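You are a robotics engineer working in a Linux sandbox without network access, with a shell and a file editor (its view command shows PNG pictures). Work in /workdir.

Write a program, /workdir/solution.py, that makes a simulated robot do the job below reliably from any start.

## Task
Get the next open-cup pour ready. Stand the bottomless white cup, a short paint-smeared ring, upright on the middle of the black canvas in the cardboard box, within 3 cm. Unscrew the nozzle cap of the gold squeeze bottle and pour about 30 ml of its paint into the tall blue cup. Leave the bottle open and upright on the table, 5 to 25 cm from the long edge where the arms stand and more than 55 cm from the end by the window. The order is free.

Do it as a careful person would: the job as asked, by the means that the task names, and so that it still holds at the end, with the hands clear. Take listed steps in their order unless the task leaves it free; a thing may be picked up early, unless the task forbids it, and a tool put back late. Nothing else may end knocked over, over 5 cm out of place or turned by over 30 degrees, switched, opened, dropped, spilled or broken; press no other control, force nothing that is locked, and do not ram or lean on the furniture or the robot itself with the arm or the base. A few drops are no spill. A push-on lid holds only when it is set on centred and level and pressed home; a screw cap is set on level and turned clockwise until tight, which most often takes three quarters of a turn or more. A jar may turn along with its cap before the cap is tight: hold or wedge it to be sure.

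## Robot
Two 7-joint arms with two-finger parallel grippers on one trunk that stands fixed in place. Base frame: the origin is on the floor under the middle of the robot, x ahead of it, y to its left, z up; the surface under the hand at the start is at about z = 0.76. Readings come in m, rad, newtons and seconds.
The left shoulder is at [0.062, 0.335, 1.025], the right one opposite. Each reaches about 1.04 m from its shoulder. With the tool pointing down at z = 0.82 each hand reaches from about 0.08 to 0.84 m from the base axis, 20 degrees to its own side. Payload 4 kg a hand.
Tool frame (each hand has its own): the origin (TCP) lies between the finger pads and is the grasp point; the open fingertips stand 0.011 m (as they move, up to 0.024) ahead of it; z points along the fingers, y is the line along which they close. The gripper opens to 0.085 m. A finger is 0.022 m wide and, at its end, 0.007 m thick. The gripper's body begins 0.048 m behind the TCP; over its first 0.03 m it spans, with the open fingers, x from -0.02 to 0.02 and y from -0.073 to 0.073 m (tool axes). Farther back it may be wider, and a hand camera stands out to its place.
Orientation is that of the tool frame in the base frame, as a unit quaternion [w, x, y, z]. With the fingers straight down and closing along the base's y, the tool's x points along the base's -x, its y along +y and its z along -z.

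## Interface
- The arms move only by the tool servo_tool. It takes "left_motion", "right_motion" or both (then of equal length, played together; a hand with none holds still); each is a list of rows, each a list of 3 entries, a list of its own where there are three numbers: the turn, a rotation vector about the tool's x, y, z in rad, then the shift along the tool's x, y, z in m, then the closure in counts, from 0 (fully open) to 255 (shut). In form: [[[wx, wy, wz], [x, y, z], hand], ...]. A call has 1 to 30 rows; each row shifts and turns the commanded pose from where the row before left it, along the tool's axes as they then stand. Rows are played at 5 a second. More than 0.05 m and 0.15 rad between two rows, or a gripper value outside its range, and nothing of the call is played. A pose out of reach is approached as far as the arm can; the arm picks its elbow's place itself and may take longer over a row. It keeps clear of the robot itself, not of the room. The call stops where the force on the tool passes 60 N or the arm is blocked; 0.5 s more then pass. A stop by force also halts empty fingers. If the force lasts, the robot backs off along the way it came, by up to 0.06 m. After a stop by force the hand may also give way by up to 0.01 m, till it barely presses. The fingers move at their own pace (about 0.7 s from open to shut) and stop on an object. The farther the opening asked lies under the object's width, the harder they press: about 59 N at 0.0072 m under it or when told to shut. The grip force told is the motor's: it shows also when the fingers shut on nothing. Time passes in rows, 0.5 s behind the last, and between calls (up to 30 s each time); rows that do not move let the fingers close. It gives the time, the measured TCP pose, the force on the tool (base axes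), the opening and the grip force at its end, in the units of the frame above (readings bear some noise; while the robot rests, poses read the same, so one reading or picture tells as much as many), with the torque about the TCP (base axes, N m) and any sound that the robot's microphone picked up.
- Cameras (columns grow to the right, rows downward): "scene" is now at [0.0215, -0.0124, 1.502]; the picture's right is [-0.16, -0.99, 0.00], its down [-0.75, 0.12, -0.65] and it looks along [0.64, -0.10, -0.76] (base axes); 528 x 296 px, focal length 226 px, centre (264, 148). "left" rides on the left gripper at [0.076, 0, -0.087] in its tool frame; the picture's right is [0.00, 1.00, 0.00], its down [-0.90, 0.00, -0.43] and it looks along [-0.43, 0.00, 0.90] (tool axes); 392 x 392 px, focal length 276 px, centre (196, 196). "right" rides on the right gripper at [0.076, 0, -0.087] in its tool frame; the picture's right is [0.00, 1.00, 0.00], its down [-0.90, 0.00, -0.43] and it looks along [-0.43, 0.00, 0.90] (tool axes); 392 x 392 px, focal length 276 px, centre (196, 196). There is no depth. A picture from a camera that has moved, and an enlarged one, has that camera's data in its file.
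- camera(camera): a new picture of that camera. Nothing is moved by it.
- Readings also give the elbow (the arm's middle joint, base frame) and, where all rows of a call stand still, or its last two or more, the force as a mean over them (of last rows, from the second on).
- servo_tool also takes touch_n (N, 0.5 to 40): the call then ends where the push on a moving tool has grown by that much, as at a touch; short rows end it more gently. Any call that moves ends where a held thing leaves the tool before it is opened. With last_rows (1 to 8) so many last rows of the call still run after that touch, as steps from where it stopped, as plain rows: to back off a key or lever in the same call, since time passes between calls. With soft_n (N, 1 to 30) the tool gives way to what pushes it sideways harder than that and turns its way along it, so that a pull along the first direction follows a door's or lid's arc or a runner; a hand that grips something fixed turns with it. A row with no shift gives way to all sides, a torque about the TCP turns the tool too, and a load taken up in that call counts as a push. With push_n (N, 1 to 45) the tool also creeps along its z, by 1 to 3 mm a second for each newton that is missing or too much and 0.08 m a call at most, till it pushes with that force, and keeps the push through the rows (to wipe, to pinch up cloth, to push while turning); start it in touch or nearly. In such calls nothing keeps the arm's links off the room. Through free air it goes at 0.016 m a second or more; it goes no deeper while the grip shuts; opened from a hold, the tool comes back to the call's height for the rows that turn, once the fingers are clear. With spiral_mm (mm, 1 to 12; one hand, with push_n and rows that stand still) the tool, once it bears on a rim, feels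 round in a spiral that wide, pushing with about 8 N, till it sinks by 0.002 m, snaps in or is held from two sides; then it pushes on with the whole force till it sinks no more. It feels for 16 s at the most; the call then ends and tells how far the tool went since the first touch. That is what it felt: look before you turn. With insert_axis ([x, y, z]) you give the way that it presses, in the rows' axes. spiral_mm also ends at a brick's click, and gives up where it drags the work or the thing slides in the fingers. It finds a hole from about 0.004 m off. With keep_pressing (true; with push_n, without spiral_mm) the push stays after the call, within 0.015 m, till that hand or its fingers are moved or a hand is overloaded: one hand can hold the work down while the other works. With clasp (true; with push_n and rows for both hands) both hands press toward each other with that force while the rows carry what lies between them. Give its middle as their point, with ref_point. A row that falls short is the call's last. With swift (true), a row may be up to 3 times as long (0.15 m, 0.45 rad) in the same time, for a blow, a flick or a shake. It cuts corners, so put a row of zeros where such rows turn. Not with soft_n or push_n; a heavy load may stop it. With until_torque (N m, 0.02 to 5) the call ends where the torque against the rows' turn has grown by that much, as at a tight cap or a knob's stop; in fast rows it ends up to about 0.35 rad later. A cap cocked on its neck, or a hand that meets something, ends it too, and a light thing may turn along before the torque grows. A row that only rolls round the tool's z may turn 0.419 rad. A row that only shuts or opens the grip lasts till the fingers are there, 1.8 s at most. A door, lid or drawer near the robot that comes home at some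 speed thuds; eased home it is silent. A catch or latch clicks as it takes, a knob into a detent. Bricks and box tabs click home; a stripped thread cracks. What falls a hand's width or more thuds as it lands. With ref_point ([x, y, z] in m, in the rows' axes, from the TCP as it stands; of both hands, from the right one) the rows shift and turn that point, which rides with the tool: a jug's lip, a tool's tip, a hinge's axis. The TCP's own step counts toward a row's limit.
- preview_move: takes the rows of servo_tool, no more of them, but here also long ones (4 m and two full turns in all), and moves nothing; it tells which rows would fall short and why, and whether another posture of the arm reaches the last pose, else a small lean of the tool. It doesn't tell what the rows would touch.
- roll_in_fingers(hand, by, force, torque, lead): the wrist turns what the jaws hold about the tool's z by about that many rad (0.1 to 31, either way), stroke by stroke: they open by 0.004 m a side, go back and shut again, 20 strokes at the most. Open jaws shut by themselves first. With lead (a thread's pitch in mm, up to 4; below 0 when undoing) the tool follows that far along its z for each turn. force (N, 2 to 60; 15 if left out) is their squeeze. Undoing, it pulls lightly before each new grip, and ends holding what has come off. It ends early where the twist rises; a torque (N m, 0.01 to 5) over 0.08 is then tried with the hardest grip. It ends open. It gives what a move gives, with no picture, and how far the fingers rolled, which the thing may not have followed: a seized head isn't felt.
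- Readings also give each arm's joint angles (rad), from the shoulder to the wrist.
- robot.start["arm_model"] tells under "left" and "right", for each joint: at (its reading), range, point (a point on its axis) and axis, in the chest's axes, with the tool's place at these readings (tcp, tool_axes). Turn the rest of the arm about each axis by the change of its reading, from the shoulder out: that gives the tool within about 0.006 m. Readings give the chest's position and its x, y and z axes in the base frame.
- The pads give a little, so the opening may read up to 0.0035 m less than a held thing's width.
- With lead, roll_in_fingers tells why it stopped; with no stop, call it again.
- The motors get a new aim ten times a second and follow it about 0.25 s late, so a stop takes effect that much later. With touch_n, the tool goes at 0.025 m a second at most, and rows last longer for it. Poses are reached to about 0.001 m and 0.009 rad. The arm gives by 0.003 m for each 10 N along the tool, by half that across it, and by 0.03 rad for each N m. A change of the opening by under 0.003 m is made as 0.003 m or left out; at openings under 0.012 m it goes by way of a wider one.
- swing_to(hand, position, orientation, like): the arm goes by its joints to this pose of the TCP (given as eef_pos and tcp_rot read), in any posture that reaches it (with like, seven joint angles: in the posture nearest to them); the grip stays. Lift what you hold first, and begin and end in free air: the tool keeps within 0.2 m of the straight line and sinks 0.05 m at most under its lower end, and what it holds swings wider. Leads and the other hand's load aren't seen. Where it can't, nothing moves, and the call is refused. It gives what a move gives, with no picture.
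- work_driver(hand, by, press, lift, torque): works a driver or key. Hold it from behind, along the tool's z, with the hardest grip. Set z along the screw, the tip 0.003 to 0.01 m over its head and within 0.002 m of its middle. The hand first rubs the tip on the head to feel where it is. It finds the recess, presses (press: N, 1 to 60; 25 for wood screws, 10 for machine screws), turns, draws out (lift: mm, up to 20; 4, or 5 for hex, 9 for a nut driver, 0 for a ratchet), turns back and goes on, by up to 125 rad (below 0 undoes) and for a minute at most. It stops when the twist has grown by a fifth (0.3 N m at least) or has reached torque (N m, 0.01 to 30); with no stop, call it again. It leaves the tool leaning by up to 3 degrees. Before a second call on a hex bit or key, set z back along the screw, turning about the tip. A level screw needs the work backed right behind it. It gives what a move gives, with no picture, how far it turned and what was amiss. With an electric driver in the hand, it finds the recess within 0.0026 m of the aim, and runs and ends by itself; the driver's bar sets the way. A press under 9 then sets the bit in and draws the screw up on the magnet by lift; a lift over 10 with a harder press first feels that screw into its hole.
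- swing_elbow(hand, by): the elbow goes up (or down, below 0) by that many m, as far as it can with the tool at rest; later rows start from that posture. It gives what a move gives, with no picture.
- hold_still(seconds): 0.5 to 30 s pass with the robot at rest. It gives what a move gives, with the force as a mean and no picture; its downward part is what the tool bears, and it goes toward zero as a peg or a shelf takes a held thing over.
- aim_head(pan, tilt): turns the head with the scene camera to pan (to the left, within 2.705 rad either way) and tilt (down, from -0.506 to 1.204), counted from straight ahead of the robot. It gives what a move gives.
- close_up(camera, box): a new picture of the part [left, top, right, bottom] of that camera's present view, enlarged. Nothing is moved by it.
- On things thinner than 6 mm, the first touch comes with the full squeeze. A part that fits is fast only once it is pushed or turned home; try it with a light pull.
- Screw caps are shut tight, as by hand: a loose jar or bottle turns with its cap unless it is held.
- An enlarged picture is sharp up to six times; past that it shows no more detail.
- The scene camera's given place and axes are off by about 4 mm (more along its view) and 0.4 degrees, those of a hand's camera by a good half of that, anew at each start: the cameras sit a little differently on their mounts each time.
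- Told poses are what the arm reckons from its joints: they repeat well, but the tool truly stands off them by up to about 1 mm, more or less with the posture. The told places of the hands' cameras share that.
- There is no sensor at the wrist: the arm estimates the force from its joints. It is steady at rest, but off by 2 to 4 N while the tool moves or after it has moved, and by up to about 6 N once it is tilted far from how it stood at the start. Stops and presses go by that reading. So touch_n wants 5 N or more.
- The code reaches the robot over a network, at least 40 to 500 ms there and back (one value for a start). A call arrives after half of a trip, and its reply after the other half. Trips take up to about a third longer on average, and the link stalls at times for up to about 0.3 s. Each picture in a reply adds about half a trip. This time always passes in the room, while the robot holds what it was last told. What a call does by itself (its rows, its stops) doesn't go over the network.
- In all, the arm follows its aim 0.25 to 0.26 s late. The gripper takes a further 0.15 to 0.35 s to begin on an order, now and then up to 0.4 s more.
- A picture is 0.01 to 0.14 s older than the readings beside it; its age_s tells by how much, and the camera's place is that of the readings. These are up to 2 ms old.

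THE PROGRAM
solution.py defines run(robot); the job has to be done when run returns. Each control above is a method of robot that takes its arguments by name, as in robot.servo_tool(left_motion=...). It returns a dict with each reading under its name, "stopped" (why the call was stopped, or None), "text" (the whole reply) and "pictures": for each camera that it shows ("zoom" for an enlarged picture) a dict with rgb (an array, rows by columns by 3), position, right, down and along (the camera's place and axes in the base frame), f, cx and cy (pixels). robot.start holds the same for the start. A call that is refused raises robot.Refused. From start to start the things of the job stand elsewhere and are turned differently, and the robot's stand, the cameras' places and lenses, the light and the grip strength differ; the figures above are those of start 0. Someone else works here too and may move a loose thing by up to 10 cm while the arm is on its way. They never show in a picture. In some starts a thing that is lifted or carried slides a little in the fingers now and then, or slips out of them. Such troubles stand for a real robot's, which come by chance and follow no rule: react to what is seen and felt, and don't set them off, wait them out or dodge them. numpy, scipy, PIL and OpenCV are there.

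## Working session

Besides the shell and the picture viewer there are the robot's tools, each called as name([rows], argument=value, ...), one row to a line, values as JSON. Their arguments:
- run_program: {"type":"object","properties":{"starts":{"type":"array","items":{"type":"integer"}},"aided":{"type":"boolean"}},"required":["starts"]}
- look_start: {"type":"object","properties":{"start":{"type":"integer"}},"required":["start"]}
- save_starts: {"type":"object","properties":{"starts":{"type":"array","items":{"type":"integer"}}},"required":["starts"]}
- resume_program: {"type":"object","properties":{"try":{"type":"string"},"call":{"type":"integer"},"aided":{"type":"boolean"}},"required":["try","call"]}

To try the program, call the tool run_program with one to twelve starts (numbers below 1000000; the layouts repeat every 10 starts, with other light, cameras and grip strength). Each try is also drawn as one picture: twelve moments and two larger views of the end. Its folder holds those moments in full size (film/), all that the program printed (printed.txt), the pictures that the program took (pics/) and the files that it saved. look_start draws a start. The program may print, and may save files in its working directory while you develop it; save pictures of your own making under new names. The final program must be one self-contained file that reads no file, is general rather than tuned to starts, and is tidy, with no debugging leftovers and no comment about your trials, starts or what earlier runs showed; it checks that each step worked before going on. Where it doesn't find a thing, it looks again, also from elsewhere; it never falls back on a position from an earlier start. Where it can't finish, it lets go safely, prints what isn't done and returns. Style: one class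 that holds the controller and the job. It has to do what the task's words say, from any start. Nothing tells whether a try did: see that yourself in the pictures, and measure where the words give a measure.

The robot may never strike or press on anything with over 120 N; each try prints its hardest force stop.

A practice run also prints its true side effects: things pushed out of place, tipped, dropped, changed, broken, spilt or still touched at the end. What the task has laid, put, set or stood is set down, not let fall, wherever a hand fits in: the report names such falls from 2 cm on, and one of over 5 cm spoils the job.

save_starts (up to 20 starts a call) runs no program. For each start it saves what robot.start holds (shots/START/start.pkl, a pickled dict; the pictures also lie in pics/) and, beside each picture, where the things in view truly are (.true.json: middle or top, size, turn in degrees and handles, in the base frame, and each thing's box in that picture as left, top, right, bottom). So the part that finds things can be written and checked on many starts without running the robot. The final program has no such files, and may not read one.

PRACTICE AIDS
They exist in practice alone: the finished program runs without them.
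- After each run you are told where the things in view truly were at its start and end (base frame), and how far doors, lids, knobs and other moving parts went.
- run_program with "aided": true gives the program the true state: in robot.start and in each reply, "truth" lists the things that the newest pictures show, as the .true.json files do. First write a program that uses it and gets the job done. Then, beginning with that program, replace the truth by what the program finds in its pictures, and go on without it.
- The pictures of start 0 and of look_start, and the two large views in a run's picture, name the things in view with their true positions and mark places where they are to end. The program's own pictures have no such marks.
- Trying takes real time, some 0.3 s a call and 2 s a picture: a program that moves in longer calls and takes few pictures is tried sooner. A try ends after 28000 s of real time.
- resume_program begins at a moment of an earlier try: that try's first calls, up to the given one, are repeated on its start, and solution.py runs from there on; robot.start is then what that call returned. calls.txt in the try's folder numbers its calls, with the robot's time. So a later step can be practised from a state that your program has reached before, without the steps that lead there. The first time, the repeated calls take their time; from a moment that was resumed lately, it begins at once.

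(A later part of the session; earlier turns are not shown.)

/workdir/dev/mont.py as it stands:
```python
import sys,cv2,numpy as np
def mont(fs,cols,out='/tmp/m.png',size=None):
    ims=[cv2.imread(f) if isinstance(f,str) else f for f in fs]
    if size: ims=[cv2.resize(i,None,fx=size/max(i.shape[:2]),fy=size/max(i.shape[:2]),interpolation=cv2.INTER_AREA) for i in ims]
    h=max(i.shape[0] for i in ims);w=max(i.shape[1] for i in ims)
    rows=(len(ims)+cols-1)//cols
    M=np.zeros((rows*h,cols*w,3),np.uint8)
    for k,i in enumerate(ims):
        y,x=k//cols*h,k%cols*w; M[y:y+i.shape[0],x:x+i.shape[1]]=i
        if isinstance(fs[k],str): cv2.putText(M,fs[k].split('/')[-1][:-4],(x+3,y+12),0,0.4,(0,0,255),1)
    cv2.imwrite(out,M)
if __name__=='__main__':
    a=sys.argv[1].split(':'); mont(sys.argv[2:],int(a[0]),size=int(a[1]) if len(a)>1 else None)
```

```bash
cd /workdir/dev; sed -n 800,1150p main.py
```

```text
        if np.linalg.norm(xy - self.canvas) > 0.018:
            raise RuntimeError("the ring stands off the middle of the canvas")

    # ------------------------------------------------------------ the bottle

    def beside(self, xy, heading, back=0.0, lift=0.0):
        """The right hand's pose for a bottle that stands at xy, or this far back and up from it."""
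        axes = self.axes(heading)
        return self.lifted(xy, TABLE + BOTTLE_GRIP + lift) - back * axes[:, 2], axes

    def heading(self):
        pointing = self.pose("right")[1][:, 2]
        return math.degrees(math.atan2(pointing[1], pointing[0]))

    def way_to_bottle(self, xy, heading):
        return [self.beside(xy, heading, back, lift) for back, lift in ((0.11, 0.2), (0.11, 0), (0.06, 0), (0, 0))]

    def bottle_headings(self, xy):
        ways = ((heading, self.filled(self.way_to_bottle(xy, heading))) for heading in range(10, 160, 5))
        return self.ranked((self.room("right", way, AROUND_BOTTLE, skip=["bottle"]), abs(heading - 80) * 1e-4, heading)
                           for heading, way in ways)

    def take_bottle(self, heading):
        """Finds the bottle from close by and grips it."""
        self.move("right", *self.way_to_bottle(self.track("right", "bottle"), heading)[2:], step=0.012)
        self.take("right", "bottle", BOTTLE_WIDTH, 0.009)
        self.check_seat()

    def hold_bottle(self):
        """Has the right hand hold the bottle from the side, in a new grip if it has slid in the old one."""
        if self.held["right"]:
            self.check_seat()
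            if abs(self.slide) > MOST_SLIDE:
                self.stand_bottle()
                self.regrip()
            return
        self.park("left")
        self.park("right")
        xy, heading = self.approach("right", "bottle", self.bottle_headings)
        aloft, far = self.way_to_bottle(xy, heading)[:2]
        self.grip("right", AROUND_BOTTLE)
        self.swing("right", (self.lifted(aloft[0][:2], 1.1), aloft[1]))
        self.move("right", aloft)
        self.raise_elbow("right")
        self.move("right", far)
        self.move("right", self.way_to_bottle(self.track("right", "bottle", settle=False), heading)[2], step=0.02)
        self.take_bottle(heading)
        self.trim_head(xy - self.pose("right")[0][:2])

    def leave_standing(self):
        """Opens the fingers round the bottle that stands in them and draws them back."""
        xy, heading = self.pose("right")[0][:2], self.heading()
        self.release("right", AROUND_BOTTLE)
        self.move("right", self.beside(xy, heading, 0.06), step=0.015)

    def regrip(self):
        self.leave_standing()
        self.take_bottle(self.heading())

    def way_with_bottle(self, xy, heading, height=0.0):
        """A free way for the upright bottle to at least this height over a place: low if it can be, or None."""
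        start, first = self.pose("right")[0][:2], self.heading()
        options = []
        for lift in {max(0.03, height), max(0.14, height)}:
            ends = self.beside(start, first, 0, lift), self.beside(xy, heading, 0, lift)
            ways = [(0, list(ends))]
            for via in range(45, 140, 15):
                turning = abs(via - first) + abs(via - heading) - abs(heading - first)
                turned = self.beside(start, via, 0, lift), self.beside(xy, via, 0, lift)
                ways.append((turning + 20, [ends[0], *turned, ends[1]]))
            given = int(lift == 0.03 and self.bottle_stands())  # it has to leave from there, however tight it is
            options += [(self.room("right", self.filled(way)[given:], BOTTLE_WIDTH), 0.05 * lift + 2e-5 * turning, way)
                        for turning, way in ways]
        return next(iter(self.ranked(options, 0.025)), None)

    def bottle_stands(self):
        return self.pose("right")[0][2] < TABLE + BOTTLE_GRIP + 0.005

    def lift_bottle(self):
        """Lifts the bottle off the table; if it is seen to slide in the fingers, stands it back for a new grip."""
        for _ in range(3):
            standing = self.pose("right")
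            self.move("right", self.raised("right", TABLE + BOTTLE_GRIP + 0.03), step=0.01)
            self.check_seat()
            if abs(self.slide) < MOST_SLIDE:
                return
            print("The bottle slid in the fingers and is gripped anew.")
            self.set_down("right", standing, max(self.slide, 0.0) + 0.012)
            self.regrip()
        raise RuntimeError("the bottle keeps sliding in the fingers")

    def carry_bottle(self, way):
        if self.bottle_stands():
            self.lift_bottle()
        self.move("right", way[0], step=0.02)
        self.move("right", *way[1:], step=0.025)
        self.raise_elbow("right")
        self.check_seat()

    def stand_bottle(self, fits=lambda xy: True):
        """Stands the bottle, without letting go, at a near and roomy place of its strip that fits."""
        self.glance("cup")
        here, first = self.pose("right")[0][:2], self.heading()
        options = []
        for xy in filter(fits, self.stands()):
            for heading in range(30, 140, 15):
                holding = self.room("right", [self.beside(xy, heading, 0, lift) for lift in (0, 0.135)], BOTTLE_WIDTH)
                leaving = self.room("right", [self.beside(xy, heading, back, lift)
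                                              for back, lift in ((0, 0), (0.06, 0), (0.06, 0.2))], AROUND_BOTTLE)
                cost = 0.05 * (np.linalg.norm(xy - here) + abs(self.depth(xy) - 0.15)) + 3e-5 * abs(heading - first)
                options.append((min(holding, leaving), cost, (xy, heading)))
        for xy, heading in self.ranked(options, 0.035)[:40]:
            way = self.way_with_bottle(xy, heading)
            if way:
                self.carry_bottle(way)
                self.set_down("right", self.beside(xy, heading), max(self.slide, 0.0) + 0.012)
                return
        raise RuntimeError("there is no way to a place for the bottle")

    def over_cap(self, xy, heading, height):
        """The left hand's pose over a place, fingers down and closing along the heading."""
        options = [(self.lifted(xy, height), self.axes(heading + side, 90)) for side in (90, -90)]
        return min(options, key=lambda pose: abs(self.posture("left", pose)[0][6]))

    def bring_bottle_into_reach(self):
        """Moves the bottle, if need be, to where the left hand gets over its cap."""
        def in_reach(xy):
            return self.posture("left", self.over_cap(xy, 90, TABLE + 0.22))[2] < 0.712

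        position = self.pose("right")[0]
        if not (self.bottle_stands() and in_reach(position[:2]) and self.depth(position) < self.wall - 0.07):
            self.stand_bottle(in_reach)
            self.regrip()

    def unscrew(self):
        xy, heading = self.pose("right")[0][:2], self.heading()
        hover = self.over_cap(xy, heading, TABLE + 0.22)
        self.swing("left", (np.array([0.36, 0.15, 1.08]), hover[1]))
        self.move("left", (self.lifted(xy + 0.06 * (SHOULDER["left"][:2] - xy), TABLE + 0.25), hover[1]), hover)
        self.grip("left", AROUND_CAP)
        if self.play("left", [self.over_cap(xy, heading, TABLE + CAP_FOOT + CAP_GRIP)], step=0.01, touch_n=10):
            raise RuntimeError("the fingers met the cap from above")
        if abs(self.grip("left", CAP_WIDTH - 0.003) - CAP_WIDTH) > 0.004 or self.state["left_grip_force"] < 3:
            raise RuntimeError("the fingers missed the cap")
        for _ in range(3):
            reply = self.call("roll_in_fingers", hand="left", by=-12, force=30, torque=1.5, lead=-3)
            self.closure["left"] = 255 if reply["left_opening"] < CAP_WIDTH + 0.002 else 120
            if "come off" in reply["text"]:
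                break
        else:
            raise RuntimeError("the cap did not come off")
        self.held["left"] = "cap", self.state["left_opening"]
        self.move("left", self.raised("left", TABLE + 0.215), step=0.01)

    def open_bottle(self):
        self.hold_bottle()
        if self.capped and not self.held["left"]:
            self.bring_bottle_into_reach()
            self.unscrew()
        self.put_aside()
        self.check_seat()
        if self.capped:
            raise RuntimeError("the cap is still on the bottle")

    def leave_bottle(self):
        self.hold_bottle()
        self.park("left")
        self.stand_bottle()
        self.leave_standing()
        if not 0.065 < self.depth(self.track("right", "bottle")) < 0.235:
            raise RuntimeError("the bottle stands outside its strip")

    # -------------------------------------------------------------- the pour

    def tilted(self, plan, tilt):
        """The right hand's pose with the bottle tilted over the cup; at no tilt it waits beside it."""
        xy, heading, sign = plan
        axes = self.axes(heading, 0, sign * tilt)
        forward = sign * self.axes(heading)[:, 1]
        tilts = (0, 25, 50, 60, 70, 80, 90)
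        short = np.interp(tilt, tilts, (0.105, 0.05, 0.004, 0.004, 0.004, 0.004, 0.004))
        height = np.interp(tilt, tilts, (0.185, 0.145, 0.095, 0.08, 0.06, 0.042, 0.03))
        lip = self.lifted(xy, TABLE + CUP[1][0] + height) - short * forward
        return lip - axes @ (self.mouth + [0, sign * (NECK - 0.001), 0]), axes

    def watching(self, bearing, lift=0.0):
        """The left hand's pose with its camera looking down into the cup from a bearing."""
        axes = self.axes(bearing + 180, 55)
        outward = self.axes(bearing)[:, 2]
        return self.lifted(self.places["cup"], TABLE + WATCH[1] + lift) + WATCH[0] * outward - axes @ CAMERA, axes

    def plan_pour(self):
        """The right hand's heading, the side to which it rolls, and the bearing from which the left one watches."""
        options = []
        for heading in range(30, 155, 10):
            for sign in (1, -1):
                poses = [self.tilted((self.places["cup"], heading, sign), tilt) for tilt in (0, 25, 50, 70, 90, 115)]
                margin = self.room("right", poses, BOTTLE_WIDTH, skip=["cup"])
                if margin > 0:
                    right = np.vstack([self.body("right", pose, BOTTLE_WIDTH) for pose in poses])
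                    for bearing in (heading, heading - sign * 30, heading - sign * 60):
                        watching = [self.watching(bearing, lift) for lift in (0, 0.1)]
                        watch = self.room("left", watching, skip=["cup"], other=right)
                        cost = abs(heading - 90) * 5e-5 + abs(bearing - heading) * 3e-5
                        options.append((min(margin, 2 * watch), cost, (heading, sign, bearing)))
        for heading, sign, bearing in self.ranked(options):
            waiting = self.tilted((self.places["cup"], heading, sign), 0)[0]
            way = self.way_with_bottle(waiting[:2], heading, waiting[2] - TABLE - BOTTLE_GRIP)
            if way:
                return heading, sign, bearing, way
        return None

    def tilt_to(self, plan, tilt):
        """Rolls the bottle from its present tilt to another, along the way that keeps it clear of the cup."""
        now = math.degrees(math.acos(np.clip(self.pose("right")[1][2, 0], -1, 1)))
        stops = [stop for stop in (25, 50, 70, 90) if min(now, tilt) + 3 < stop < max(now, tilt) - 3]
        stops.sort(reverse=tilt < now)
        self.move("right", *(self.tilted(plan, stop) for stop in [*stops, tilt]), turn=0.14)

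    def stream(self, plan):
        """Steers the tilt for a slow, even flow until most of the dose is in."""
        readings = []
        while self.tilt < FULL_TILT and len(readings) < 120:
            self.tilt_to(plan, self.tilt)
            self.poured = self.gauge(plan[0])
            readings.append((self.state["clock"], self.poured))
            rate = max(0.0, np.polyfit(*zip(*readings[-3:]), 1)[0]) if len(readings) > 1 else 0.0
            self.say("    flow", round(self.tilt, 1), round(self.poured, 1), round(rate, 2), self.last_share)  # DEV
            if self.poured + 0.6 * rate > STREAM:
                break
            self.tilt += 2.5 if self.poured < 0.3 else np.clip(FLOW - rate, -2, 1.2)
        self.tilt_to(plan, REST_TILT)

    def dash(self, plan, amount):
        """Tips the bottle for somewhat less than this amount and takes it back, all in one move."""
        way = [self.tilted(plan, tilt) for tilt in np.linspace(REST_TILT, self.tilt, 6)]
        self.move("right", *way, *way[-1:] * min(round(3 * amount / FLOW), 15), *way[::-1], turn=0.14)
        self.tilt = min(self.tilt + 1.5, FULL_TILT)

    def meter(self, plan):
        """Pours a stream, and then dashes until the settled level in the cup shows the dose."""
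        if self.empty is None:
            disc, tints = self.look_into_cup(plan[0])
            if disc is None:
                raise RuntimeError("the floor of the cup is not seen")
            self.empty = np.r_[disc, np.median(tints)]
            self.say("    empty", self.empty, self.last_share)  # DEV
        if self.poured < STREAM - 3:
            self.stream(plan)
        for _ in range(10):
            self.call("hold_still", seconds=2.5)
            self.poured = self.gauge(plan[0])
            self.say("    settled", round(self.poured, 1), round(self.tilt, 1), self.last_share)  # DEV
            if self.poured > ENOUGH:
                return
            self.dash(plan, DOSE - self.poured)
        raise RuntimeError(f"only {self.poured:.0f} ml have come out")

    def pour(self):
        if self.poured > ENOUGH:
            return
        self.open_bottle()
        self.glance("cup")
        choice = self.plan_pour()
        if choice is None:
            self.stand_bottle(lambda xy: np.linalg.norm(xy - self.pose("right")[0][:2]) > 0.05)
            self.regrip()
            raise RuntimeError("there was no way to pour from where the bottle stood")
        heading, sign, bearing, way = choice
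        self.lift_clear("left")
        self.swing("left", self.watching(bearing, 0.1))
        self.track("left", "cup", settle=False)
        self.carry_bottle(way)
        self.move("left", self.watching(bearing))
        plan = self.track("left", "cup"), heading, sign
        try:
            for tilt in (0, DRY_TILT):
                self.tilt_to(plan, tilt)
                self.check_seat()
                if self.capped or abs(self.slide) > MOST_SLIDE:
                    raise RuntimeError("the bottle has slid in the fingers, or its mouth is not seen")
            self.meter(plan)
        finally:
            if self.held["right"]:
                self.tilt_to(plan, 0)

    # --------------------------------------------------------------- the job

    def get_ready(self):
        self.park("right")
        self.park("left")
        for pan, tilt in ((0.0, 0.92), (-0.2, 0.8), (0.2, 1.05)):
            self.aim_head(pan, tilt)
            if self.find_table(self.look("scene")):
                break
        else:
            raise RuntimeError("the table and the box were not found")
        self.survey("cup")
        self.survey("bottle")

    def let_go(self, hands=SIDE):
        """Feels down with whatever a hand still holds until it stands, opens that hand and draws it clear."""
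        for hand in hands:
            if self.held[hand]:
                position, axes = self.pose(hand)
                self.play(hand, [(self.lifted(position[:2], TABLE + 0.02), axes)], step=0.004, touch_n=6)
                self.release(hand, OPEN)
            self.park(hand)

    def attempt(self, step, tries=6):
        """Tries a step until it works, with the empty hands drawn back after each failure."""
        for _ in range(tries):
            try:
                step()
                return True
            except RuntimeError as trouble:
                print(f"{step.__name__}: {trouble}")
                self.say("TROUBLE", trouble), self.look("scene"), self.look("left"), self.look("right")  # DEV
            for hand in SIDE:
                with suppress(RuntimeError):
                    self.park(hand)
        return False

    def run(self):
        if not self.attempt(self.get_ready):
            print("Not done: the whole job.")
            return
        undone = []
        if not self.attempt(self.place_ring):
            undone.append("standing the ring on the canvas")
            self.attempt(self.put_aside)
        if not self.attempt(self.open_bottle):
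            undone += ["opening the bottle", "pouring"]
        elif not self.attempt(self.pour):
            undone.append("pouring")
        if not self.attempt(self.leave_bottle):
            undone.append("leaving the bottle in its place")
        if not self.attempt(self.let_go):
            undone.append("drawing the hands clear")
        print(f"The blue cup holds about {self.poured:.0f} ml.")
        print("Not done: " + "; ".join(undone) + "." if undone else "The job is done.")


def run(robot):
    PourSetup(robot).run()
```

```bash
cd /workdir/dev; cp main.py main_v8.py; ./final.sh
```

```text
unread attrs set()
1135 lines
```

run_program(starts=[110,111,112,113,114,115,116,117,118,119])

```text
start 110: the program ran to its end; ended at 326 s after 165 calls; force stops 0; side effects: none; picture: runs/025_start110/film.png
truly, at the start (base frame, m): bottomless plastic cup middle [0.386, 0.329, 0.779], turned -85.0 degrees; wet black canvas middle [0.918, 0.047, 0.827], turned -48.0 degrees; gold paint bottle middle [0.437, -0.163, 0.839], turned 24.0 degrees; blue rinsing cup middle [0.44, 0.029, 0.815], turned -139.0 degrees; table front edge top [0.405, -0.15, 0.76], turned -90.0 degrees; gold paint bottle nozzle cap middle [0.437, -0.163, 0.928], turned 24.0 degrees
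truly, at the end (base frame, m): bottomless plastic cup middle [0.92, 0.045, 0.868], turned -42.0 degrees; wet black canvas middle [0.918, 0.047, 0.827], turned -48.0 degrees; gold paint bottle middle [0.39, -0.076, 0.839], turned 44.0 degrees; blue rinsing cup middle [0.44, 0.029, 0.815], turned -139.0 degrees; table front edge top [0.405, -0.15, 0.76], turned -90.0 degrees; black paint bottle nozzle cap middle [0.7, -0.502, 0.978], turned -105.0 degrees; black paint bottle middle [0.7, -0.502, 0.864], turned -105.0 degrees; white mixing cup middle [0.65, -0.61, 0.808], turned -90.0 degrees
truly, parts that move: paint spinner turns from 0 (shut) to 360 (open) degrees: -0 at the start, -0.4 to -0 on the way, -0.3 at the end
The blue cup holds about 29 ml.
The job is done.

start 111: the program ran to its end; ended at 310 s after 172 calls; force stops 0; side effects: none; picture: runs/025_start111/film.png
truly, at the start (base frame, m): bottomless plastic cup middle [0.442, 0.029, 0.779], turned 128.0 degrees; wet black canvas middle [0.917, -0.053, 0.827], turned -48.0 degrees; gold paint bottle middle [0.447, -0.452, 0.839], turned 21.0 degrees; blue rinsing cup middle [0.371, -0.135, 0.815], turned 165.0 degrees; table front edge top [0.405, -0.25, 0.76], turned -90.0 degrees; gold paint bottle nozzle cap middle [0.447, -0.452, 0.928], turned 21.0 degrees; black paint bottle nozzle cap middle [0.7, -0.609, 0.978], turned -105.0 degrees; black paint bottle middle [0.7, -0.609, 0.864], turned -105.0 degrees
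truly, at the end (base frame, m): bottomless plastic cup middle [0.919, -0.049, 0.868], turned -178.0 degrees; wet black canvas middle [0.917, -0.054, 0.827], turned -51.0 degrees; gold paint bottle middle [0.37, -0.253, 0.839], turned 59.0 degrees; blue rinsing cup middle [0.371, -0.135, 0.815], turned 165.0 degrees; table front edge top [0.405, -0.25, 0.76], turned -90.0 degrees; black paint bottle nozzle cap middle [0.7, -0.609, 0.978], turned -105.0 degrees; black paint bottle middle [0.7, -0.609, 0.864], turned -105.0 degrees
truly, parts that move: paint spinner turns from 0 (shut) to 360 (open) degrees: -0 at the start, -2.8 to -0 on the way, -2.8 at the end
The blue cup holds about 29 ml.
The job is done.

start 112: the program ran to its end; ended at 287 s after 154 calls; force stops 0; side effects: none; picture: runs/025_start112/film.png
truly, at the start (base frame, m): bottomless plastic cup middle [0.467, 0.422, 0.779], turned -177.0 degrees; wet black canvas middle [0.917, -0.003, 0.827], turned -48.0 degrees; gold paint bottle middle [0.458, -0.101, 0.839], turned 74.0 degrees; blue rinsing cup middle [0.322, 0.12, 0.815], turned -85.0 degrees; table front edge top [0.405, -0.2, 0.76], turned -90.0 degrees; gold paint bottle nozzle cap middle [0.458, -0.101, 0.928], turned 74.0 degrees; black paint bottle nozzle cap middle [0.7, -0.457, 0.978], turned -105.0 degrees
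truly, at the end (base frame, m): bottomless plastic cup middle [0.919, -0.007, 0.868], turned -154.0 degrees; wet black canvas middle [0.917, -0.004, 0.827], turned -48.0 degrees; gold paint bottle middle [0.429, -0.083, 0.839], turned 76.0 degrees; blue rinsing cup middle [0.322, 0.12, 0.815], turned -85.0 degrees; table front edge top [0.405, -0.2, 0.76], turned -90.0 degrees; black paint bottle nozzle cap middle [0.7, -0.457, 0.978], turned -105.0 degrees; black paint bottle middle [0.7, -0.457, 0.864], turned -105.0 degrees
truly, parts that move: paint spinner turns from 0 (shut) to 360 (open) degrees: -0 at the start, -0.4 to -0 on the way, -0.4 at the end
The blue cup holds about 30 ml.
The job is done.

start 113: the program ran to its end; ended at 274 s after 172 calls; force stops 0; side effects: none; picture: runs/025_start113/film.png
truly, at the start (base frame, m): bottomless plastic cup middle [0.384, 0.336, 0.779], turned 76.0 degrees; wet black canvas middle [0.918, 0.047, 0.827], turned -48.0 degrees; gold paint bottle middle [0.362, -0.232, 0.839], turned 98.0 degrees; blue rinsing cup middle [0.388, 0.067, 0.815], turned 172.0 degrees; table front edge top [0.405, -0.15, 0.76], turned -90.0 degrees; gold paint bottle nozzle cap middle [0.362, -0.232, 0.928], turned 98.0 degrees
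truly, at the end (base frame, m): bottomless plastic cup middle [0.916, 0.048, 0.868], turned 118.0 degrees; wet black canvas middle [0.918, 0.047, 0.827], turned -47.0 degrees; gold paint bottle middle [0.426, -0.198, 0.839], turned 107.0 degrees; blue rinsing cup middle [0.388, 0.067, 0.815], turned 172.0 degrees; table front edge top [0.405, -0.15, 0.76], turned -90.0 degrees; black paint bottle nozzle cap middle [0.661, -0.45, 0.978], turned -105.0 degrees; black paint bottle middle [0.661, -0.45, 0.864], turned -105.0 degrees; white mixing cup middle [0.65, -0.61, 0.808], turned -90.0 degrees
truly, parts that move: paint spinner turns from 0 (shut) to 360 (open) degrees: -0 at the start, -0 to 0.5 on the way, 0.5 at the end
The blue cup holds about 29 ml.
The job is done.

start 114: the program ran to its end; ended at 319 s after 176 calls; force stops 0; side effects: none; picture: runs/025_start114/film.png
truly, at the start (base frame, m): bottomless plastic cup middle [0.554, 0.163, 0.779], turned -152.0 degrees; wet black canvas middle [0.967, -0.003, 0.827], turned -48.0 degrees; gold paint bottle middle [0.404, -0.318, 0.839], turned -131.0 degrees; blue rinsing cup middle [0.38, -0.013, 0.815], turned -179.0 degrees; table front edge top [0.455, -0.2, 0.76], turned -90.0 degrees; gold paint bottle nozzle cap middle [0.404, -0.318, 0.928], turned -131.0 degrees
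truly, at the end (base frame, m): bottomless plastic cup middle [0.968, -0.002, 0.868], turned 169.0 degrees; wet black canvas middle [0.968, -0.003, 0.827], turned -47.0 degrees; gold paint bottle middle [0.48, -0.111, 0.839], turned -123.0 degrees; blue rinsing cup middle [0.38, -0.013, 0.815], turned -179.0 degrees; table front edge top [0.455, -0.2, 0.76], turned -90.0 degrees; black paint bottle nozzle cap middle [0.75, -0.448, 0.978], turned -105.0 degrees; black paint bottle middle [0.75, -0.448, 0.864], turned -105.0 degrees
truly, parts that move: paint spinner turns from 0 (shut) to 360 (open) degrees: -0 at the start, -0 to 0.4 on the way, 0.4 at the end
The blue cup holds about 30 ml.
The job is done.

start 115: the program ran to its end; ended at 277 s after 173 calls; force stops 0; side effects: none; picture: runs/025_start115/film.png
truly, at the start (base frame, m): bottomless plastic cup middle [0.288, 0.269, 0.779], turned -170.0 degrees; wet black canvas middle [0.867, -0.053, 0.827], turned -48.0 degrees; gold paint bottle middle [0.413, -0.493, 0.839], turned 146.0 degrees; blue rinsing cup middle [0.359, -0.11, 0.815], turned -48.0 degrees; table front edge top [0.355, -0.25, 0.76], turned -90.0 degrees; gold paint bottle nozzle cap middle [0.413, -0.493, 0.928], turned 146.0 degrees; black paint bottle nozzle cap middle [0.692, -0.55, 0.978], turned -105.0 degrees
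truly, at the end (base frame, m): bottomless plastic cup middle [0.866, -0.053, 0.868], turned -96.0 degrees; wet black canvas middle [0.867, -0.054, 0.827], turned -48.0 degrees; gold paint bottle middle [0.367, -0.218, 0.839], turned 171.0 degrees; blue rinsing cup middle [0.359, -0.11, 0.815], turned -48.0 degrees; table front edge top [0.355, -0.25, 0.76], turned -90.0 degrees; black paint bottle nozzle cap middle [0.692, -0.55, 0.978], turned -105.0 degrees; black paint bottle middle [0.692, -0.55, 0.864], turned -105.0 degrees
truly, parts that move: paint spinner turns from 0 (shut) to 360 (open) degrees: -0 at the start, -0.8 to -0 on the way, -0.8 at the end
The blue cup holds about 29 ml.
The job is done.

start 116: the program ran to its end; ended at 276 s after 171 calls; force stops 0; side effects: none; picture: runs/025_start116/film.png
truly, at the start (base frame, m): bottomless plastic cup middle [0.449, 0.114, 0.779], turned -105.0 degrees; wet black canvas middle [0.868, 0.047, 0.827], turned -48.0 degrees; gold paint bottle middle [0.341, -0.166, 0.839], turned 20.0 degrees; blue rinsing cup middle [0.261, 0.194, 0.815], turned 112.0 degrees; table front edge top [0.355, -0.15, 0.76], turned -90.0 degrees; gold paint bottle nozzle cap middle [0.341, -0.166, 0.928], turned 20.0 degrees; black paint bottle nozzle cap middle [0.65, -0.494, 0.978], turned -105.0 degrees
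truly, at the end (base frame, m): bottomless plastic cup middle [0.87, 0.05, 0.868], turned -154.0 degrees; wet black canvas middle [0.868, 0.046, 0.827], turned -48.0 degrees; gold paint bottle middle [0.377, -0.13, 0.839], turned 29.0 degrees; blue rinsing cup middle [0.261, 0.194, 0.815], turned 112.0 degrees; table front edge top [0.355, -0.15, 0.76], turned -90.0 degrees; black paint bottle nozzle cap middle [0.65, -0.494, 0.978], turned -105.0 degrees; black paint bottle middle [0.65, -0.494, 0.864], turned -105.0 degrees; white mixing cup middle [0.6, -0.61, 0.808], turned -90.0 degrees
truly, parts that move: paint spinner turns from 0 (shut) to 360 (open) degrees: -0 at the start, -0.4 to -0 on the way, -0.4 at the end
The blue cup holds about 30 ml.
The job is done.

start 117: the program ran to its end; ended at 355 s after 219 calls; force stops 0; side effects: none; picture: runs/025_start117/film.png
truly, at the start (base frame, m): bottomless plastic cup middle [0.311, 0.228, 0.779], turned 114.0 degrees; wet black canvas middle [0.918, 0.047, 0.827], turned -48.0 degrees; gold paint bottle middle [0.503, 0.001, 0.839], turned 133.0 degrees; blue rinsing cup middle [0.33, 0.336, 0.815], turned 85.0 degrees; table front edge top [0.405, -0.15, 0.76], turned -90.0 degrees; gold paint bottle nozzle cap middle [0.503, 0.001, 0.928], turned 133.0 degrees
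truly, at the end (base frame, m): bottomless plastic cup middle [0.921, 0.049, 0.868], turned 26.0 degrees; wet black canvas middle [0.918, 0.047, 0.827], turned -48.0 degrees; gold paint bottle middle [0.425, 0.033, 0.839], turned 165.0 degrees; blue rinsing cup middle [0.33, 0.336, 0.815], turned 85.0 degrees; table front edge top [0.405, -0.15, 0.76], turned -90.0 degrees; black paint bottle nozzle cap middle [0.7, -0.36, 0.978], turned -105.0 degrees; black paint bottle middle [0.7, -0.36, 0.864], turned -105.0 degrees; white mixing cup middle [0.65, -0.61, 0.808], turned -90.0 degrees
truly, parts that move: paint spinner turns from 0 (shut) to 360 (open) degrees: -0 at the start, -0.1 to -0 on the way, -0.1 at the end
pour: the bottle has slid in the fingers, or its mouth is not seen
pour: the bottle has slid in the fingers, or its mouth is not seen
The blue cup holds about 29 ml.
The job is done.

start 118: the program ran to its end; ended at 258 s after 165 calls; force stops 0; side effects: none; picture: runs/025_start118/film.png
truly, at the start (base frame, m): bottomless plastic cup middle [0.406, 0.308, 0.779], turned 42.0 degrees; wet black canvas middle [0.868, -0.003, 0.827], turned -48.0 degrees; gold paint bottle middle [0.356, -0.217, 0.839], turned 89.0 degrees; blue rinsing cup middle [0.315, -0.016, 0.815], turned 110.0 degrees; table front edge top [0.355, -0.2, 0.76], turned -90.0 degrees; gold paint bottle nozzle cap middle [0.356, -0.217, 0.928], turned 89.0 degrees; black paint bottle nozzle cap middle [0.65, -0.531, 0.978], turned -105.0 degrees
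truly, at the end (base frame, m): bottomless plastic cup middle [0.864, 0.001, 0.868], turned 83.0 degrees; wet black canvas middle [0.868, -0.003, 0.827], turned -48.0 degrees; gold paint bottle middle [0.374, -0.13, 0.839], turned 105.0 degrees; blue rinsing cup middle [0.315, -0.016, 0.815], turned 110.0 degrees; table front edge top [0.355, -0.2, 0.76], turned -90.0 degrees; black paint bottle nozzle cap middle [0.65, -0.531, 0.978], turned -105.0 degrees; black paint bottle middle [0.65, -0.531, 0.864], turned -105.0 degrees; white mixing cup middle [0.6, -0.66, 0.808], turned -90.0 degrees
truly, parts that move: paint spinner turns from 0 (shut) to 360 (open) degrees: -0 at the start, -0.7 to -0 on the way, -0.7 at the end
The blue cup holds about 30 ml.
The job is done.

start 119: the program ran to its end; ended at 360 s after 180 calls; force stops 0; side effects: none; picture: runs/025_start119/film.png
truly, at the start (base frame, m): bottomless plastic cup middle [0.463, 0.165, 0.779], turned 156.0 degrees; wet black canvas middle [0.868, 0.047, 0.827], turned -48.0 degrees; gold paint bottle middle [0.33, -0.369, 0.839], turned 70.0 degrees; blue rinsing cup middle [0.456, -0.128, 0.815], turned -1.0 degrees; table front edge top [0.355, -0.15, 0.76], turned -90.0 degrees; gold paint bottle nozzle cap middle [0.33, -0.369, 0.928], turned 70.0 degrees; black paint bottle nozzle cap middle [0.562, -0.45, 0.978], turned -105.0 degrees; black paint bottle middle [0.562, -0.45, 0.864], turned -105.0 degrees
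truly, at the end (base frame, m): bottomless plastic cup middle [0.871, 0.045, 0.868], turned 118.0 degrees; wet black canvas middle [0.868, 0.047, 0.827], turned -48.0 degrees; gold paint bottle middle [0.317, -0.158, 0.839], turned 77.0 degrees; blue rinsing cup middle [0.456, -0.128, 0.815], turned -1.0 degrees; table front edge top [0.355, -0.15, 0.76], turned -90.0 degrees; black paint bottle nozzle cap middle [0.562, -0.45, 0.978], turned -105.0 degrees; black paint bottle middle [0.562, -0.45, 0.864], turned -105.0 degrees; white mixing cup middle [0.6, -0.61, 0.808], turned -90.0 degrees; turquoise paint bottle nozzle cap middle [0.802, -0.51, 0.928], turned -102.0 degrees
truly, parts that move: paint spinner turns from 0 (shut) to 360 (open) degrees: -0 at the start, -0.5 to -0 on the way, -0.3 at the end
The blue cup holds about 30 ml.
The job is done.
```

View /workdir/runs/025_start117/film.png

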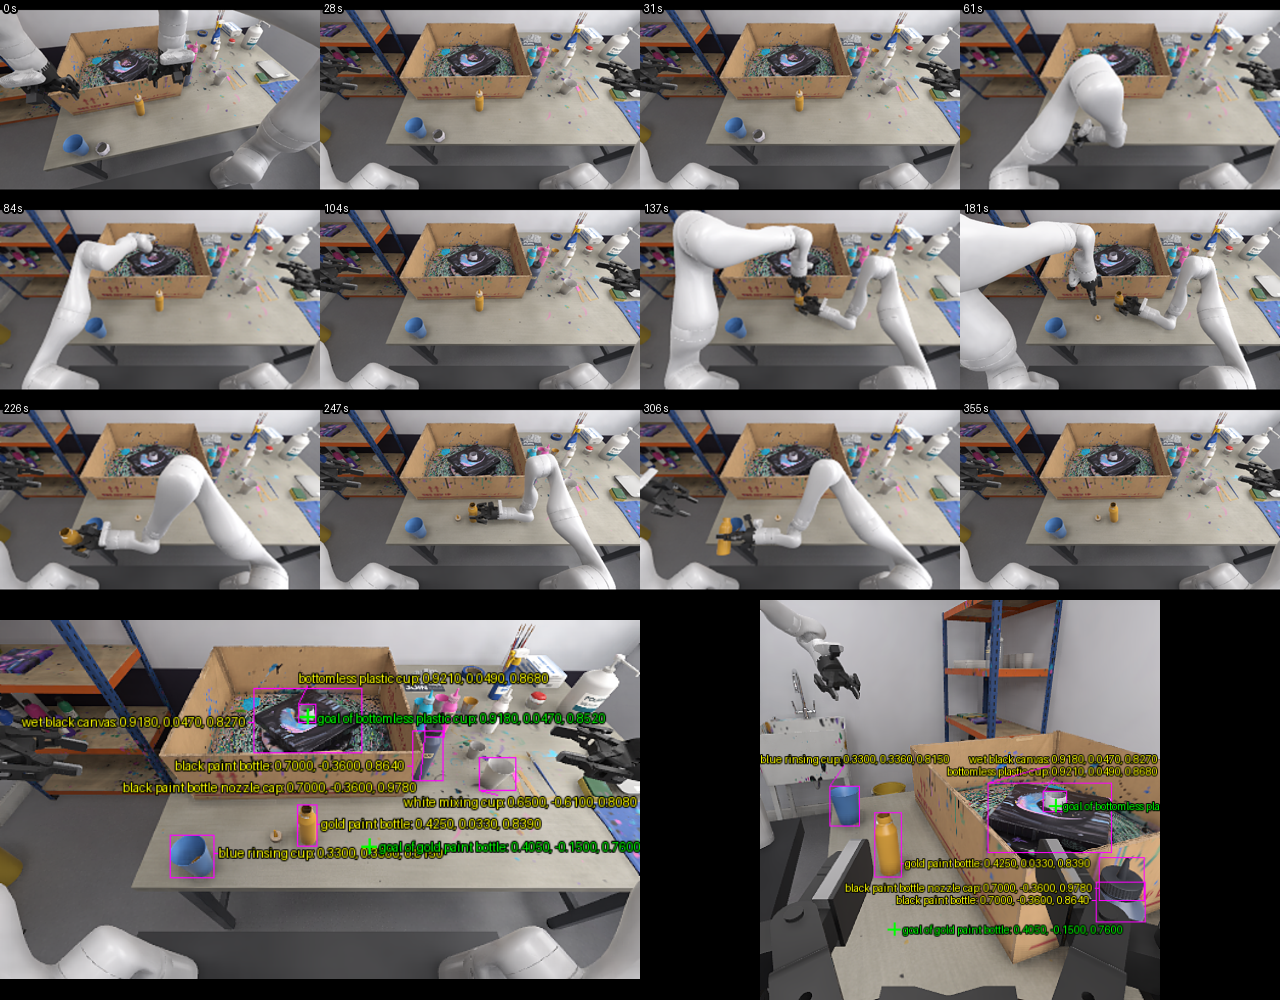

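```bash
cd /workdir/runs/025_start117; cat printed.txt; wc -l calls.txt; sed -n 95,219p calls.txt | cut -c1-150; ls pics | tr '\n' ' '
```

```text
pour: the bottle has slid in the fingers, or its mouth is not seen
pour: the bottle has slid in the fingers, or its mouth is not seen
The blue cup holds about 29 ml.
The job is done.
217 calls.txt
95 218.3 s camera
96 220.0 s servo_tool
97 220.1 s camera
98 221.0 s servo_tool
99 221.2 s camera
100 222.4 s servo_tool
101 223.7 s servo_tool
102 225.5 s swing_to
103 225.6 s camera
104 226.2 s camera
105 227.9 s servo_tool
106 231.6 s servo_tool
107 231.7 s camera
108 234.2 s servo_tool
109 236.8 s servo_tool
110 237.9 s servo_tool
111 239.1 s servo_tool
112 240.8 s servo_tool
113 240.9 s camera
114 242.8 s servo_tool
115 244.8 s servo_tool
116 245.6 s servo_tool
117 245.8 s camera
118 246.5 s camera
119 247.2 s camera
120 249.2 s swing_to
121 249.3 s camera
122 250.6 s servo_tool
123 250.8 s camera
124 253.2 s servo_tool
125 257.1 s servo_tool
126 257.2 s camera
127 259.2 s servo_tool
128 259.3 s camera
129 260.2 s servo_tool
130 260.3 s camera
131 263.0 s servo_tool
132 263.2 s camera
133 263.7 s close_up
134 264.9 s servo_tool
135 265.1 s close_up
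136 266.1 s servo_tool
137 266.2 s close_up
138 267.2 s servo_tool
139 267.3 s close_up
140 268.3 s servo_tool
141 268.4 s close_up
142 269.4 s servo_tool
143 269.5 s close_up
144 270.5 s servo_tool
145 270.6 s close_up
146 271.6 s servo_tool
147 271.7 s close_up
148 272.8 s servo_tool
149 272.9 s close_up
150 273.8 s servo_tool
151 274.0 s close_up
152 275.0 s servo_tool
153 275.1 s close_up
154 276.0 s servo_tool
155 276.1 s close_up
156 277.1 s servo_tool
157 277.3 s close_up
158 278.3 s servo_tool
159 278.4 s close_up
160 279.4 s servo_tool
161 279.5 s close_up
162 280.5 s servo_tool
163 280.6 s close_up
164 281.6 s servo_tool
165 281.7 s close_up
166 282.7 s servo_tool
167 282.8 s close_up
168 283.8 s servo_tool
169 283.9 s close_up
170 284.9 s servo_tool
171 285.0 s close_up
172 286.0 s servo_tool
173 286.2 s close_up
174 287.1 s servo_tool
175 287.3 s close_up
176 288.3 s servo_tool
177 288.4 s close_up
178 289.4 s servo_tool
179 289.5 s close_up
180 290.5 s servo_tool
181 290.7 s close_up
182 291.6 s servo_tool
183 291.8 s close_up
184 292.7 s servo_tool
185 292.8 s close_up
186 293.8 s servo_tool
187 293.9 s close_up
188 296.1 s servo_tool
189 299.3 s hold_still
190 299.4 s close_up
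191 303.2 s servo_tool
192 306.3 s hold_still
193 306.4 s close_up
194 312.2 s servo_tool
195 315.3 s hold_still
196 315.5 s close_up
197 321.2 s servo_tool
198 324.3 s hold_still
199 324.4 s close_up
200 327.3 s servo_tool
201 327.4 s camera
202 329.4 s servo_tool
203 331.2 s swing_to
204 331.4 s camera
205 333.7 s servo_tool
206 337.4 s servo_tool
207 337.5 s camera
208 340.0 s servo_tool
209 342.5 s servo_tool
210 343.7 s servo_tool
211 345.1 s servo_tool
212 346.8 s servo_tool
213 346.9 s camera
214 348.1 s hold_still
215 348.2 s camera
216 350.8 s servo_tool
217 354.7 s swing_to
000_left.json 000_left.png 000_right.json 000_right.png 000_scene.json 000_scene.png 006_scene.json 006_scene.png 007_scene.json 007_scene.png 008_zoom.json 008_zoom.png 009_scene.json 009_scene.png 010_zoom.json 010_zoom.png 011_scene.json 011_scene.png 012_zoom.json 012_zoom.png 013_scene.json 013_scene.png 014_zoom.json 014_zoom.png 015_scene.json 015_scene.png 020_left.json 020_left.png 022_left.json 022_left.png 039_left.json 039_left.png 048_left.json 048_left.png 050_left.json 050_left.png 053_scene.json 053_scene.png 054_zoom.json 054_zoom.png 055_scene.json 055_scene.png 061_right.json 061_right.png 063_right.json 063_right.png 068_right.json 068_right.png 080_scene.json 080_scene.png 087_right.json 087_right.png 088_right.json 088_right.png 089_right.json 089_right.png 090_scene.json 090_scene.png 094_left.json 094_left.png 096_right.json 096_right.png 100_right.json 100_right.png 103_left.json 103_left.png 105_right.json 105_right.png 109_right.json 109_right.png 110_right.json 110_right.png 111_scene.json 111_scene.png 113_left.json 113_left.png 116_right.json 116_right.png 118_left.json 118_left.png 120_right.json 120_right.png 124_right.json 124_right.png 126_scene.json 126_scene.png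 129_right.json 129_right.png 136_right.json 136_right.png 140_right.json 140_right.png 141_right.json 141_right.png 142_scene.json 142_scene.png 144_left.json 144_left.png 146_right.json 146_right.png 149_right.json 149_right.png 151_left.json 151_left.png 154_right.json 154_right.png 156_right.json 156_right.png 157_zoom.json 157_zoom.png 159_zoom.json 159_zoom.png 161_zoom.json 161_zoom.png 163_zoom.json 163_zoom.png 165_zoom.json 165_zoom.png 167_zoom.json 167_zoom.png 169_zoom.json 169_zoom.png 171_zoom.json 171_zoom.png 173_zoom.json 173_zoom.png 175_zoom.json 175_zoom.png 178_zoom.json 178_zoom.png 180_zoom.json 180_zoom.png 182_zoom.json 182_zoom.png 184_zoom.json 184_zoom.png 186_zoom.json 186_zoom.png 188_zoom.json 188_zoom.png 190_zoom.json 190_zoom.png 192_zoom.json 192_zoom.png 194_zoom.json 194_zoom.png 196_zoom.json 196_zoom.png 198_zoom.json 198_zoom.png 200_zoom.json 200_zoom.png 202_zoom.json 202_zoom.png 205_zoom.json 205_zoom.png 207_zoom.json 207_zoom.png 209_zoom.json 209_zoom.png 211_zoom.json 211_zoom.png 213_zoom.json 213_zoom.png 216_zoom.json 216_zoom.png 220_zoom.json 220_zoom.png 223_zoom.json 223_zoom.png 227_zoom.json 227_zoom.png 229_right.json 229_right.png 232_scene.json 232_scene.png 235_right.json 235_right.png 241_right.json 241_right.png 243_right.json 243_right.png 
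```

```bash
cd /workdir/runs/025_start117/pics; python /workdir/dev/mont.py 5:300 089_right.png 096_right.png 100_right.png 105_right.png 109_right.png 110_right.png 116_right.png 120_right.png 124_right.png 129_right.png 136_right.png 140_right.png 149_right.png 154_right.png 156_right.png; sed -n 70,100p ../calls.txt; cat /workdir/dev/t14.py
```

```text
70 179.8 s camera
71 180.6 s camera
72 182.4 s servo_tool
73 195.3 s swing_to
74 195.4 s camera
75 196.8 s servo_tool
76 197.0 s camera
77 199.2 s servo_tool
78 203.5 s servo_tool
79 205.0 s swing_elbow
80 205.2 s camera
81 207.1 s servo_tool
82 207.2 s camera
83 208.3 s servo_tool
84 208.4 s camera
85 209.8 s servo_tool
86 211.1 s servo_tool
87 212.9 s swing_to
88 213.1 s camera
89 213.6 s camera
90 214.3 s camera
91 216.3 s swing_to
92 216.4 s camera
93 217.3 s servo_tool
94 218.2 s servo_tool
95 218.3 s camera
96 220.0 s servo_tool
97 220.1 s camera
98 221.0 s servo_tool
99 221.2 s camera
100 222.4 s servo_tool
# replay the gauge on a plain run's zoom pictures
import sys,glob,json,re,cv2
from main import *
np.set_printoptions(precision=2,suppress=True,linewidth=200)
class R: start=None
def load(f):
    p={k:(np.array(v) if isinstance(v,list) else v) for k,v in json.load(open(f[:-4]+'.json')).items()}
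    p['rgb']=cv2.imread(f)[:,:,::-1].copy(); return p
class J(PourSetup):
    def zoom(s,*a): return s.pic
last=[]
for d in sys.argv[1:]:
    fs=[f for f in sorted(glob.glob(d+'/pics/*_zoom.png')) if load(f)['position'][2]<1.3]
    j=J(R); out=[]
    p=load(fs[0]); 
    # cup: WATCH[0] from the camera, along its view
    lf=[f for f in sorted(glob.glob(d+'/pics/*_left.png')) if f<fs[0]][-1]; q=load(lf)
    h=q['along'][:2]/np.linalg.norm(q['along'][:2]); g=q['position'][:2]+WATCH[0]*h
    xy=j.spot(q,'cup',j.near(g,0.05))
    j.pic=p; disc,t=j.look_into_cup(xy); j.empty=np.r_[disc,np.median(t)]
    print(d,'empty',j.empty*[1000,1000,1],j.last_share)
    for f in fs[1:]:
        j.pic=load(f)
        try:
            disc,t=j.look_into_cup(xy); v=j.gauge(xy); out.append('%.1f'%v)
        except RuntimeError as e: out.append('X')
    print('  ',' '.join(out)); print('   last',(disc-j.empty[:2])*1000,j.last_share)
    last+= [fs[0],fs[-1]]
from mont import mont
mont(last,min(len(last),10) if len(last)>4 else 4,size=392 if len(last)<=4 else 190)
```

View /tmp/m.png

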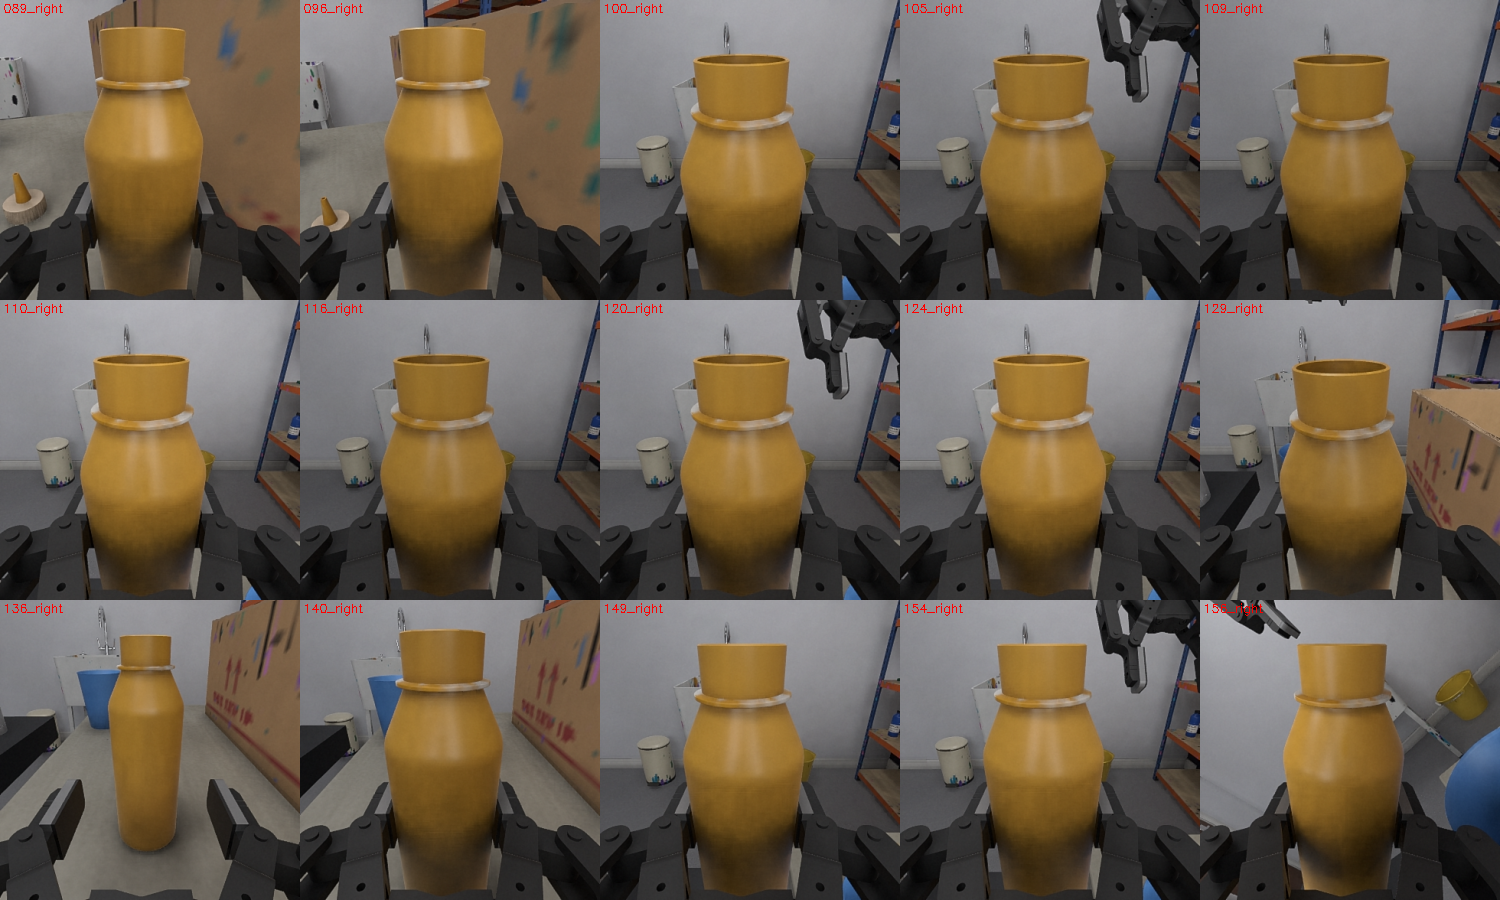

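```bash
cd /workdir/dev; timeout 560 python t14.py ../runs/025_start11* 2>&1 | grep -v empty | awk '{ if ($1=="last") print "   ", $0; else print "..", $(NF-3), $(NF-2), $(NF-1), $NF }' | cut -c1-150
```

```text
.. 25.4 26.3 28.0 29.0
       last [11.22  2.03] (array([-0.03, -0.28]), 0.85, array([773.72,  31.37,   0.02]), 1.0)
.. 19.0 23.4 27.5 28.7
       last [11.1   1.66] (array([-0.06, -0.26]), 0.81, array([772.47,  31.19,   0.16]), 1.0)
.. 18.5 22.2 26.9 30.4
       last [11.68  1.5 ] (array([ 0.13, -0.49]), 0.88, array([773.34,  30.92,   0.51]), 1.0)
.. 26.9 26.9 28.6 28.6
       last [11.08  1.79] (array([ 0.03, -0.48]), 0.79, array([772.75,  31.11,   0.01]), 1.0)
.. 25.7 27.1 28.4 30.4
       last [11.69  1.88] (array([-0.11, -0.24]), 0.97, array([771.99,  31.59,   0.05]), 1.0)
.. 16.0 18.1 24.4 28.8
       last [11.15  1.84] (array([ 0.34, -0.63]), 0.8, array([773.62,  31.01,   0.5 ]), 1.0)
.. 27.2 27.1 28.1 29.6
       last [11.42  2.03] (array([ 0.05, -0.72]), 0.89, array([772.05,  31.62,  -0.23]), 1.0)
.. 27.8 27.9 27.6 29.2
       last [11.29  1.78] (array([ 0.1 , -0.19]), 1.0, array([769.75,  31.89,  -0.22]), 1.0)
.. 16.0 16.4 23.4 30.1
       last [11.57  1.79] (array([ 0.18, -0.47]), 0.79, array([770.65,  31.42,   0.36]), 1.0)
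.. 26.9 26.4 28.3 29.8
       last [11.48  1.97] (array([-0.36, -0.25]), 0.81, array([772.05,  31.66,   0.16]), 1.0)
```

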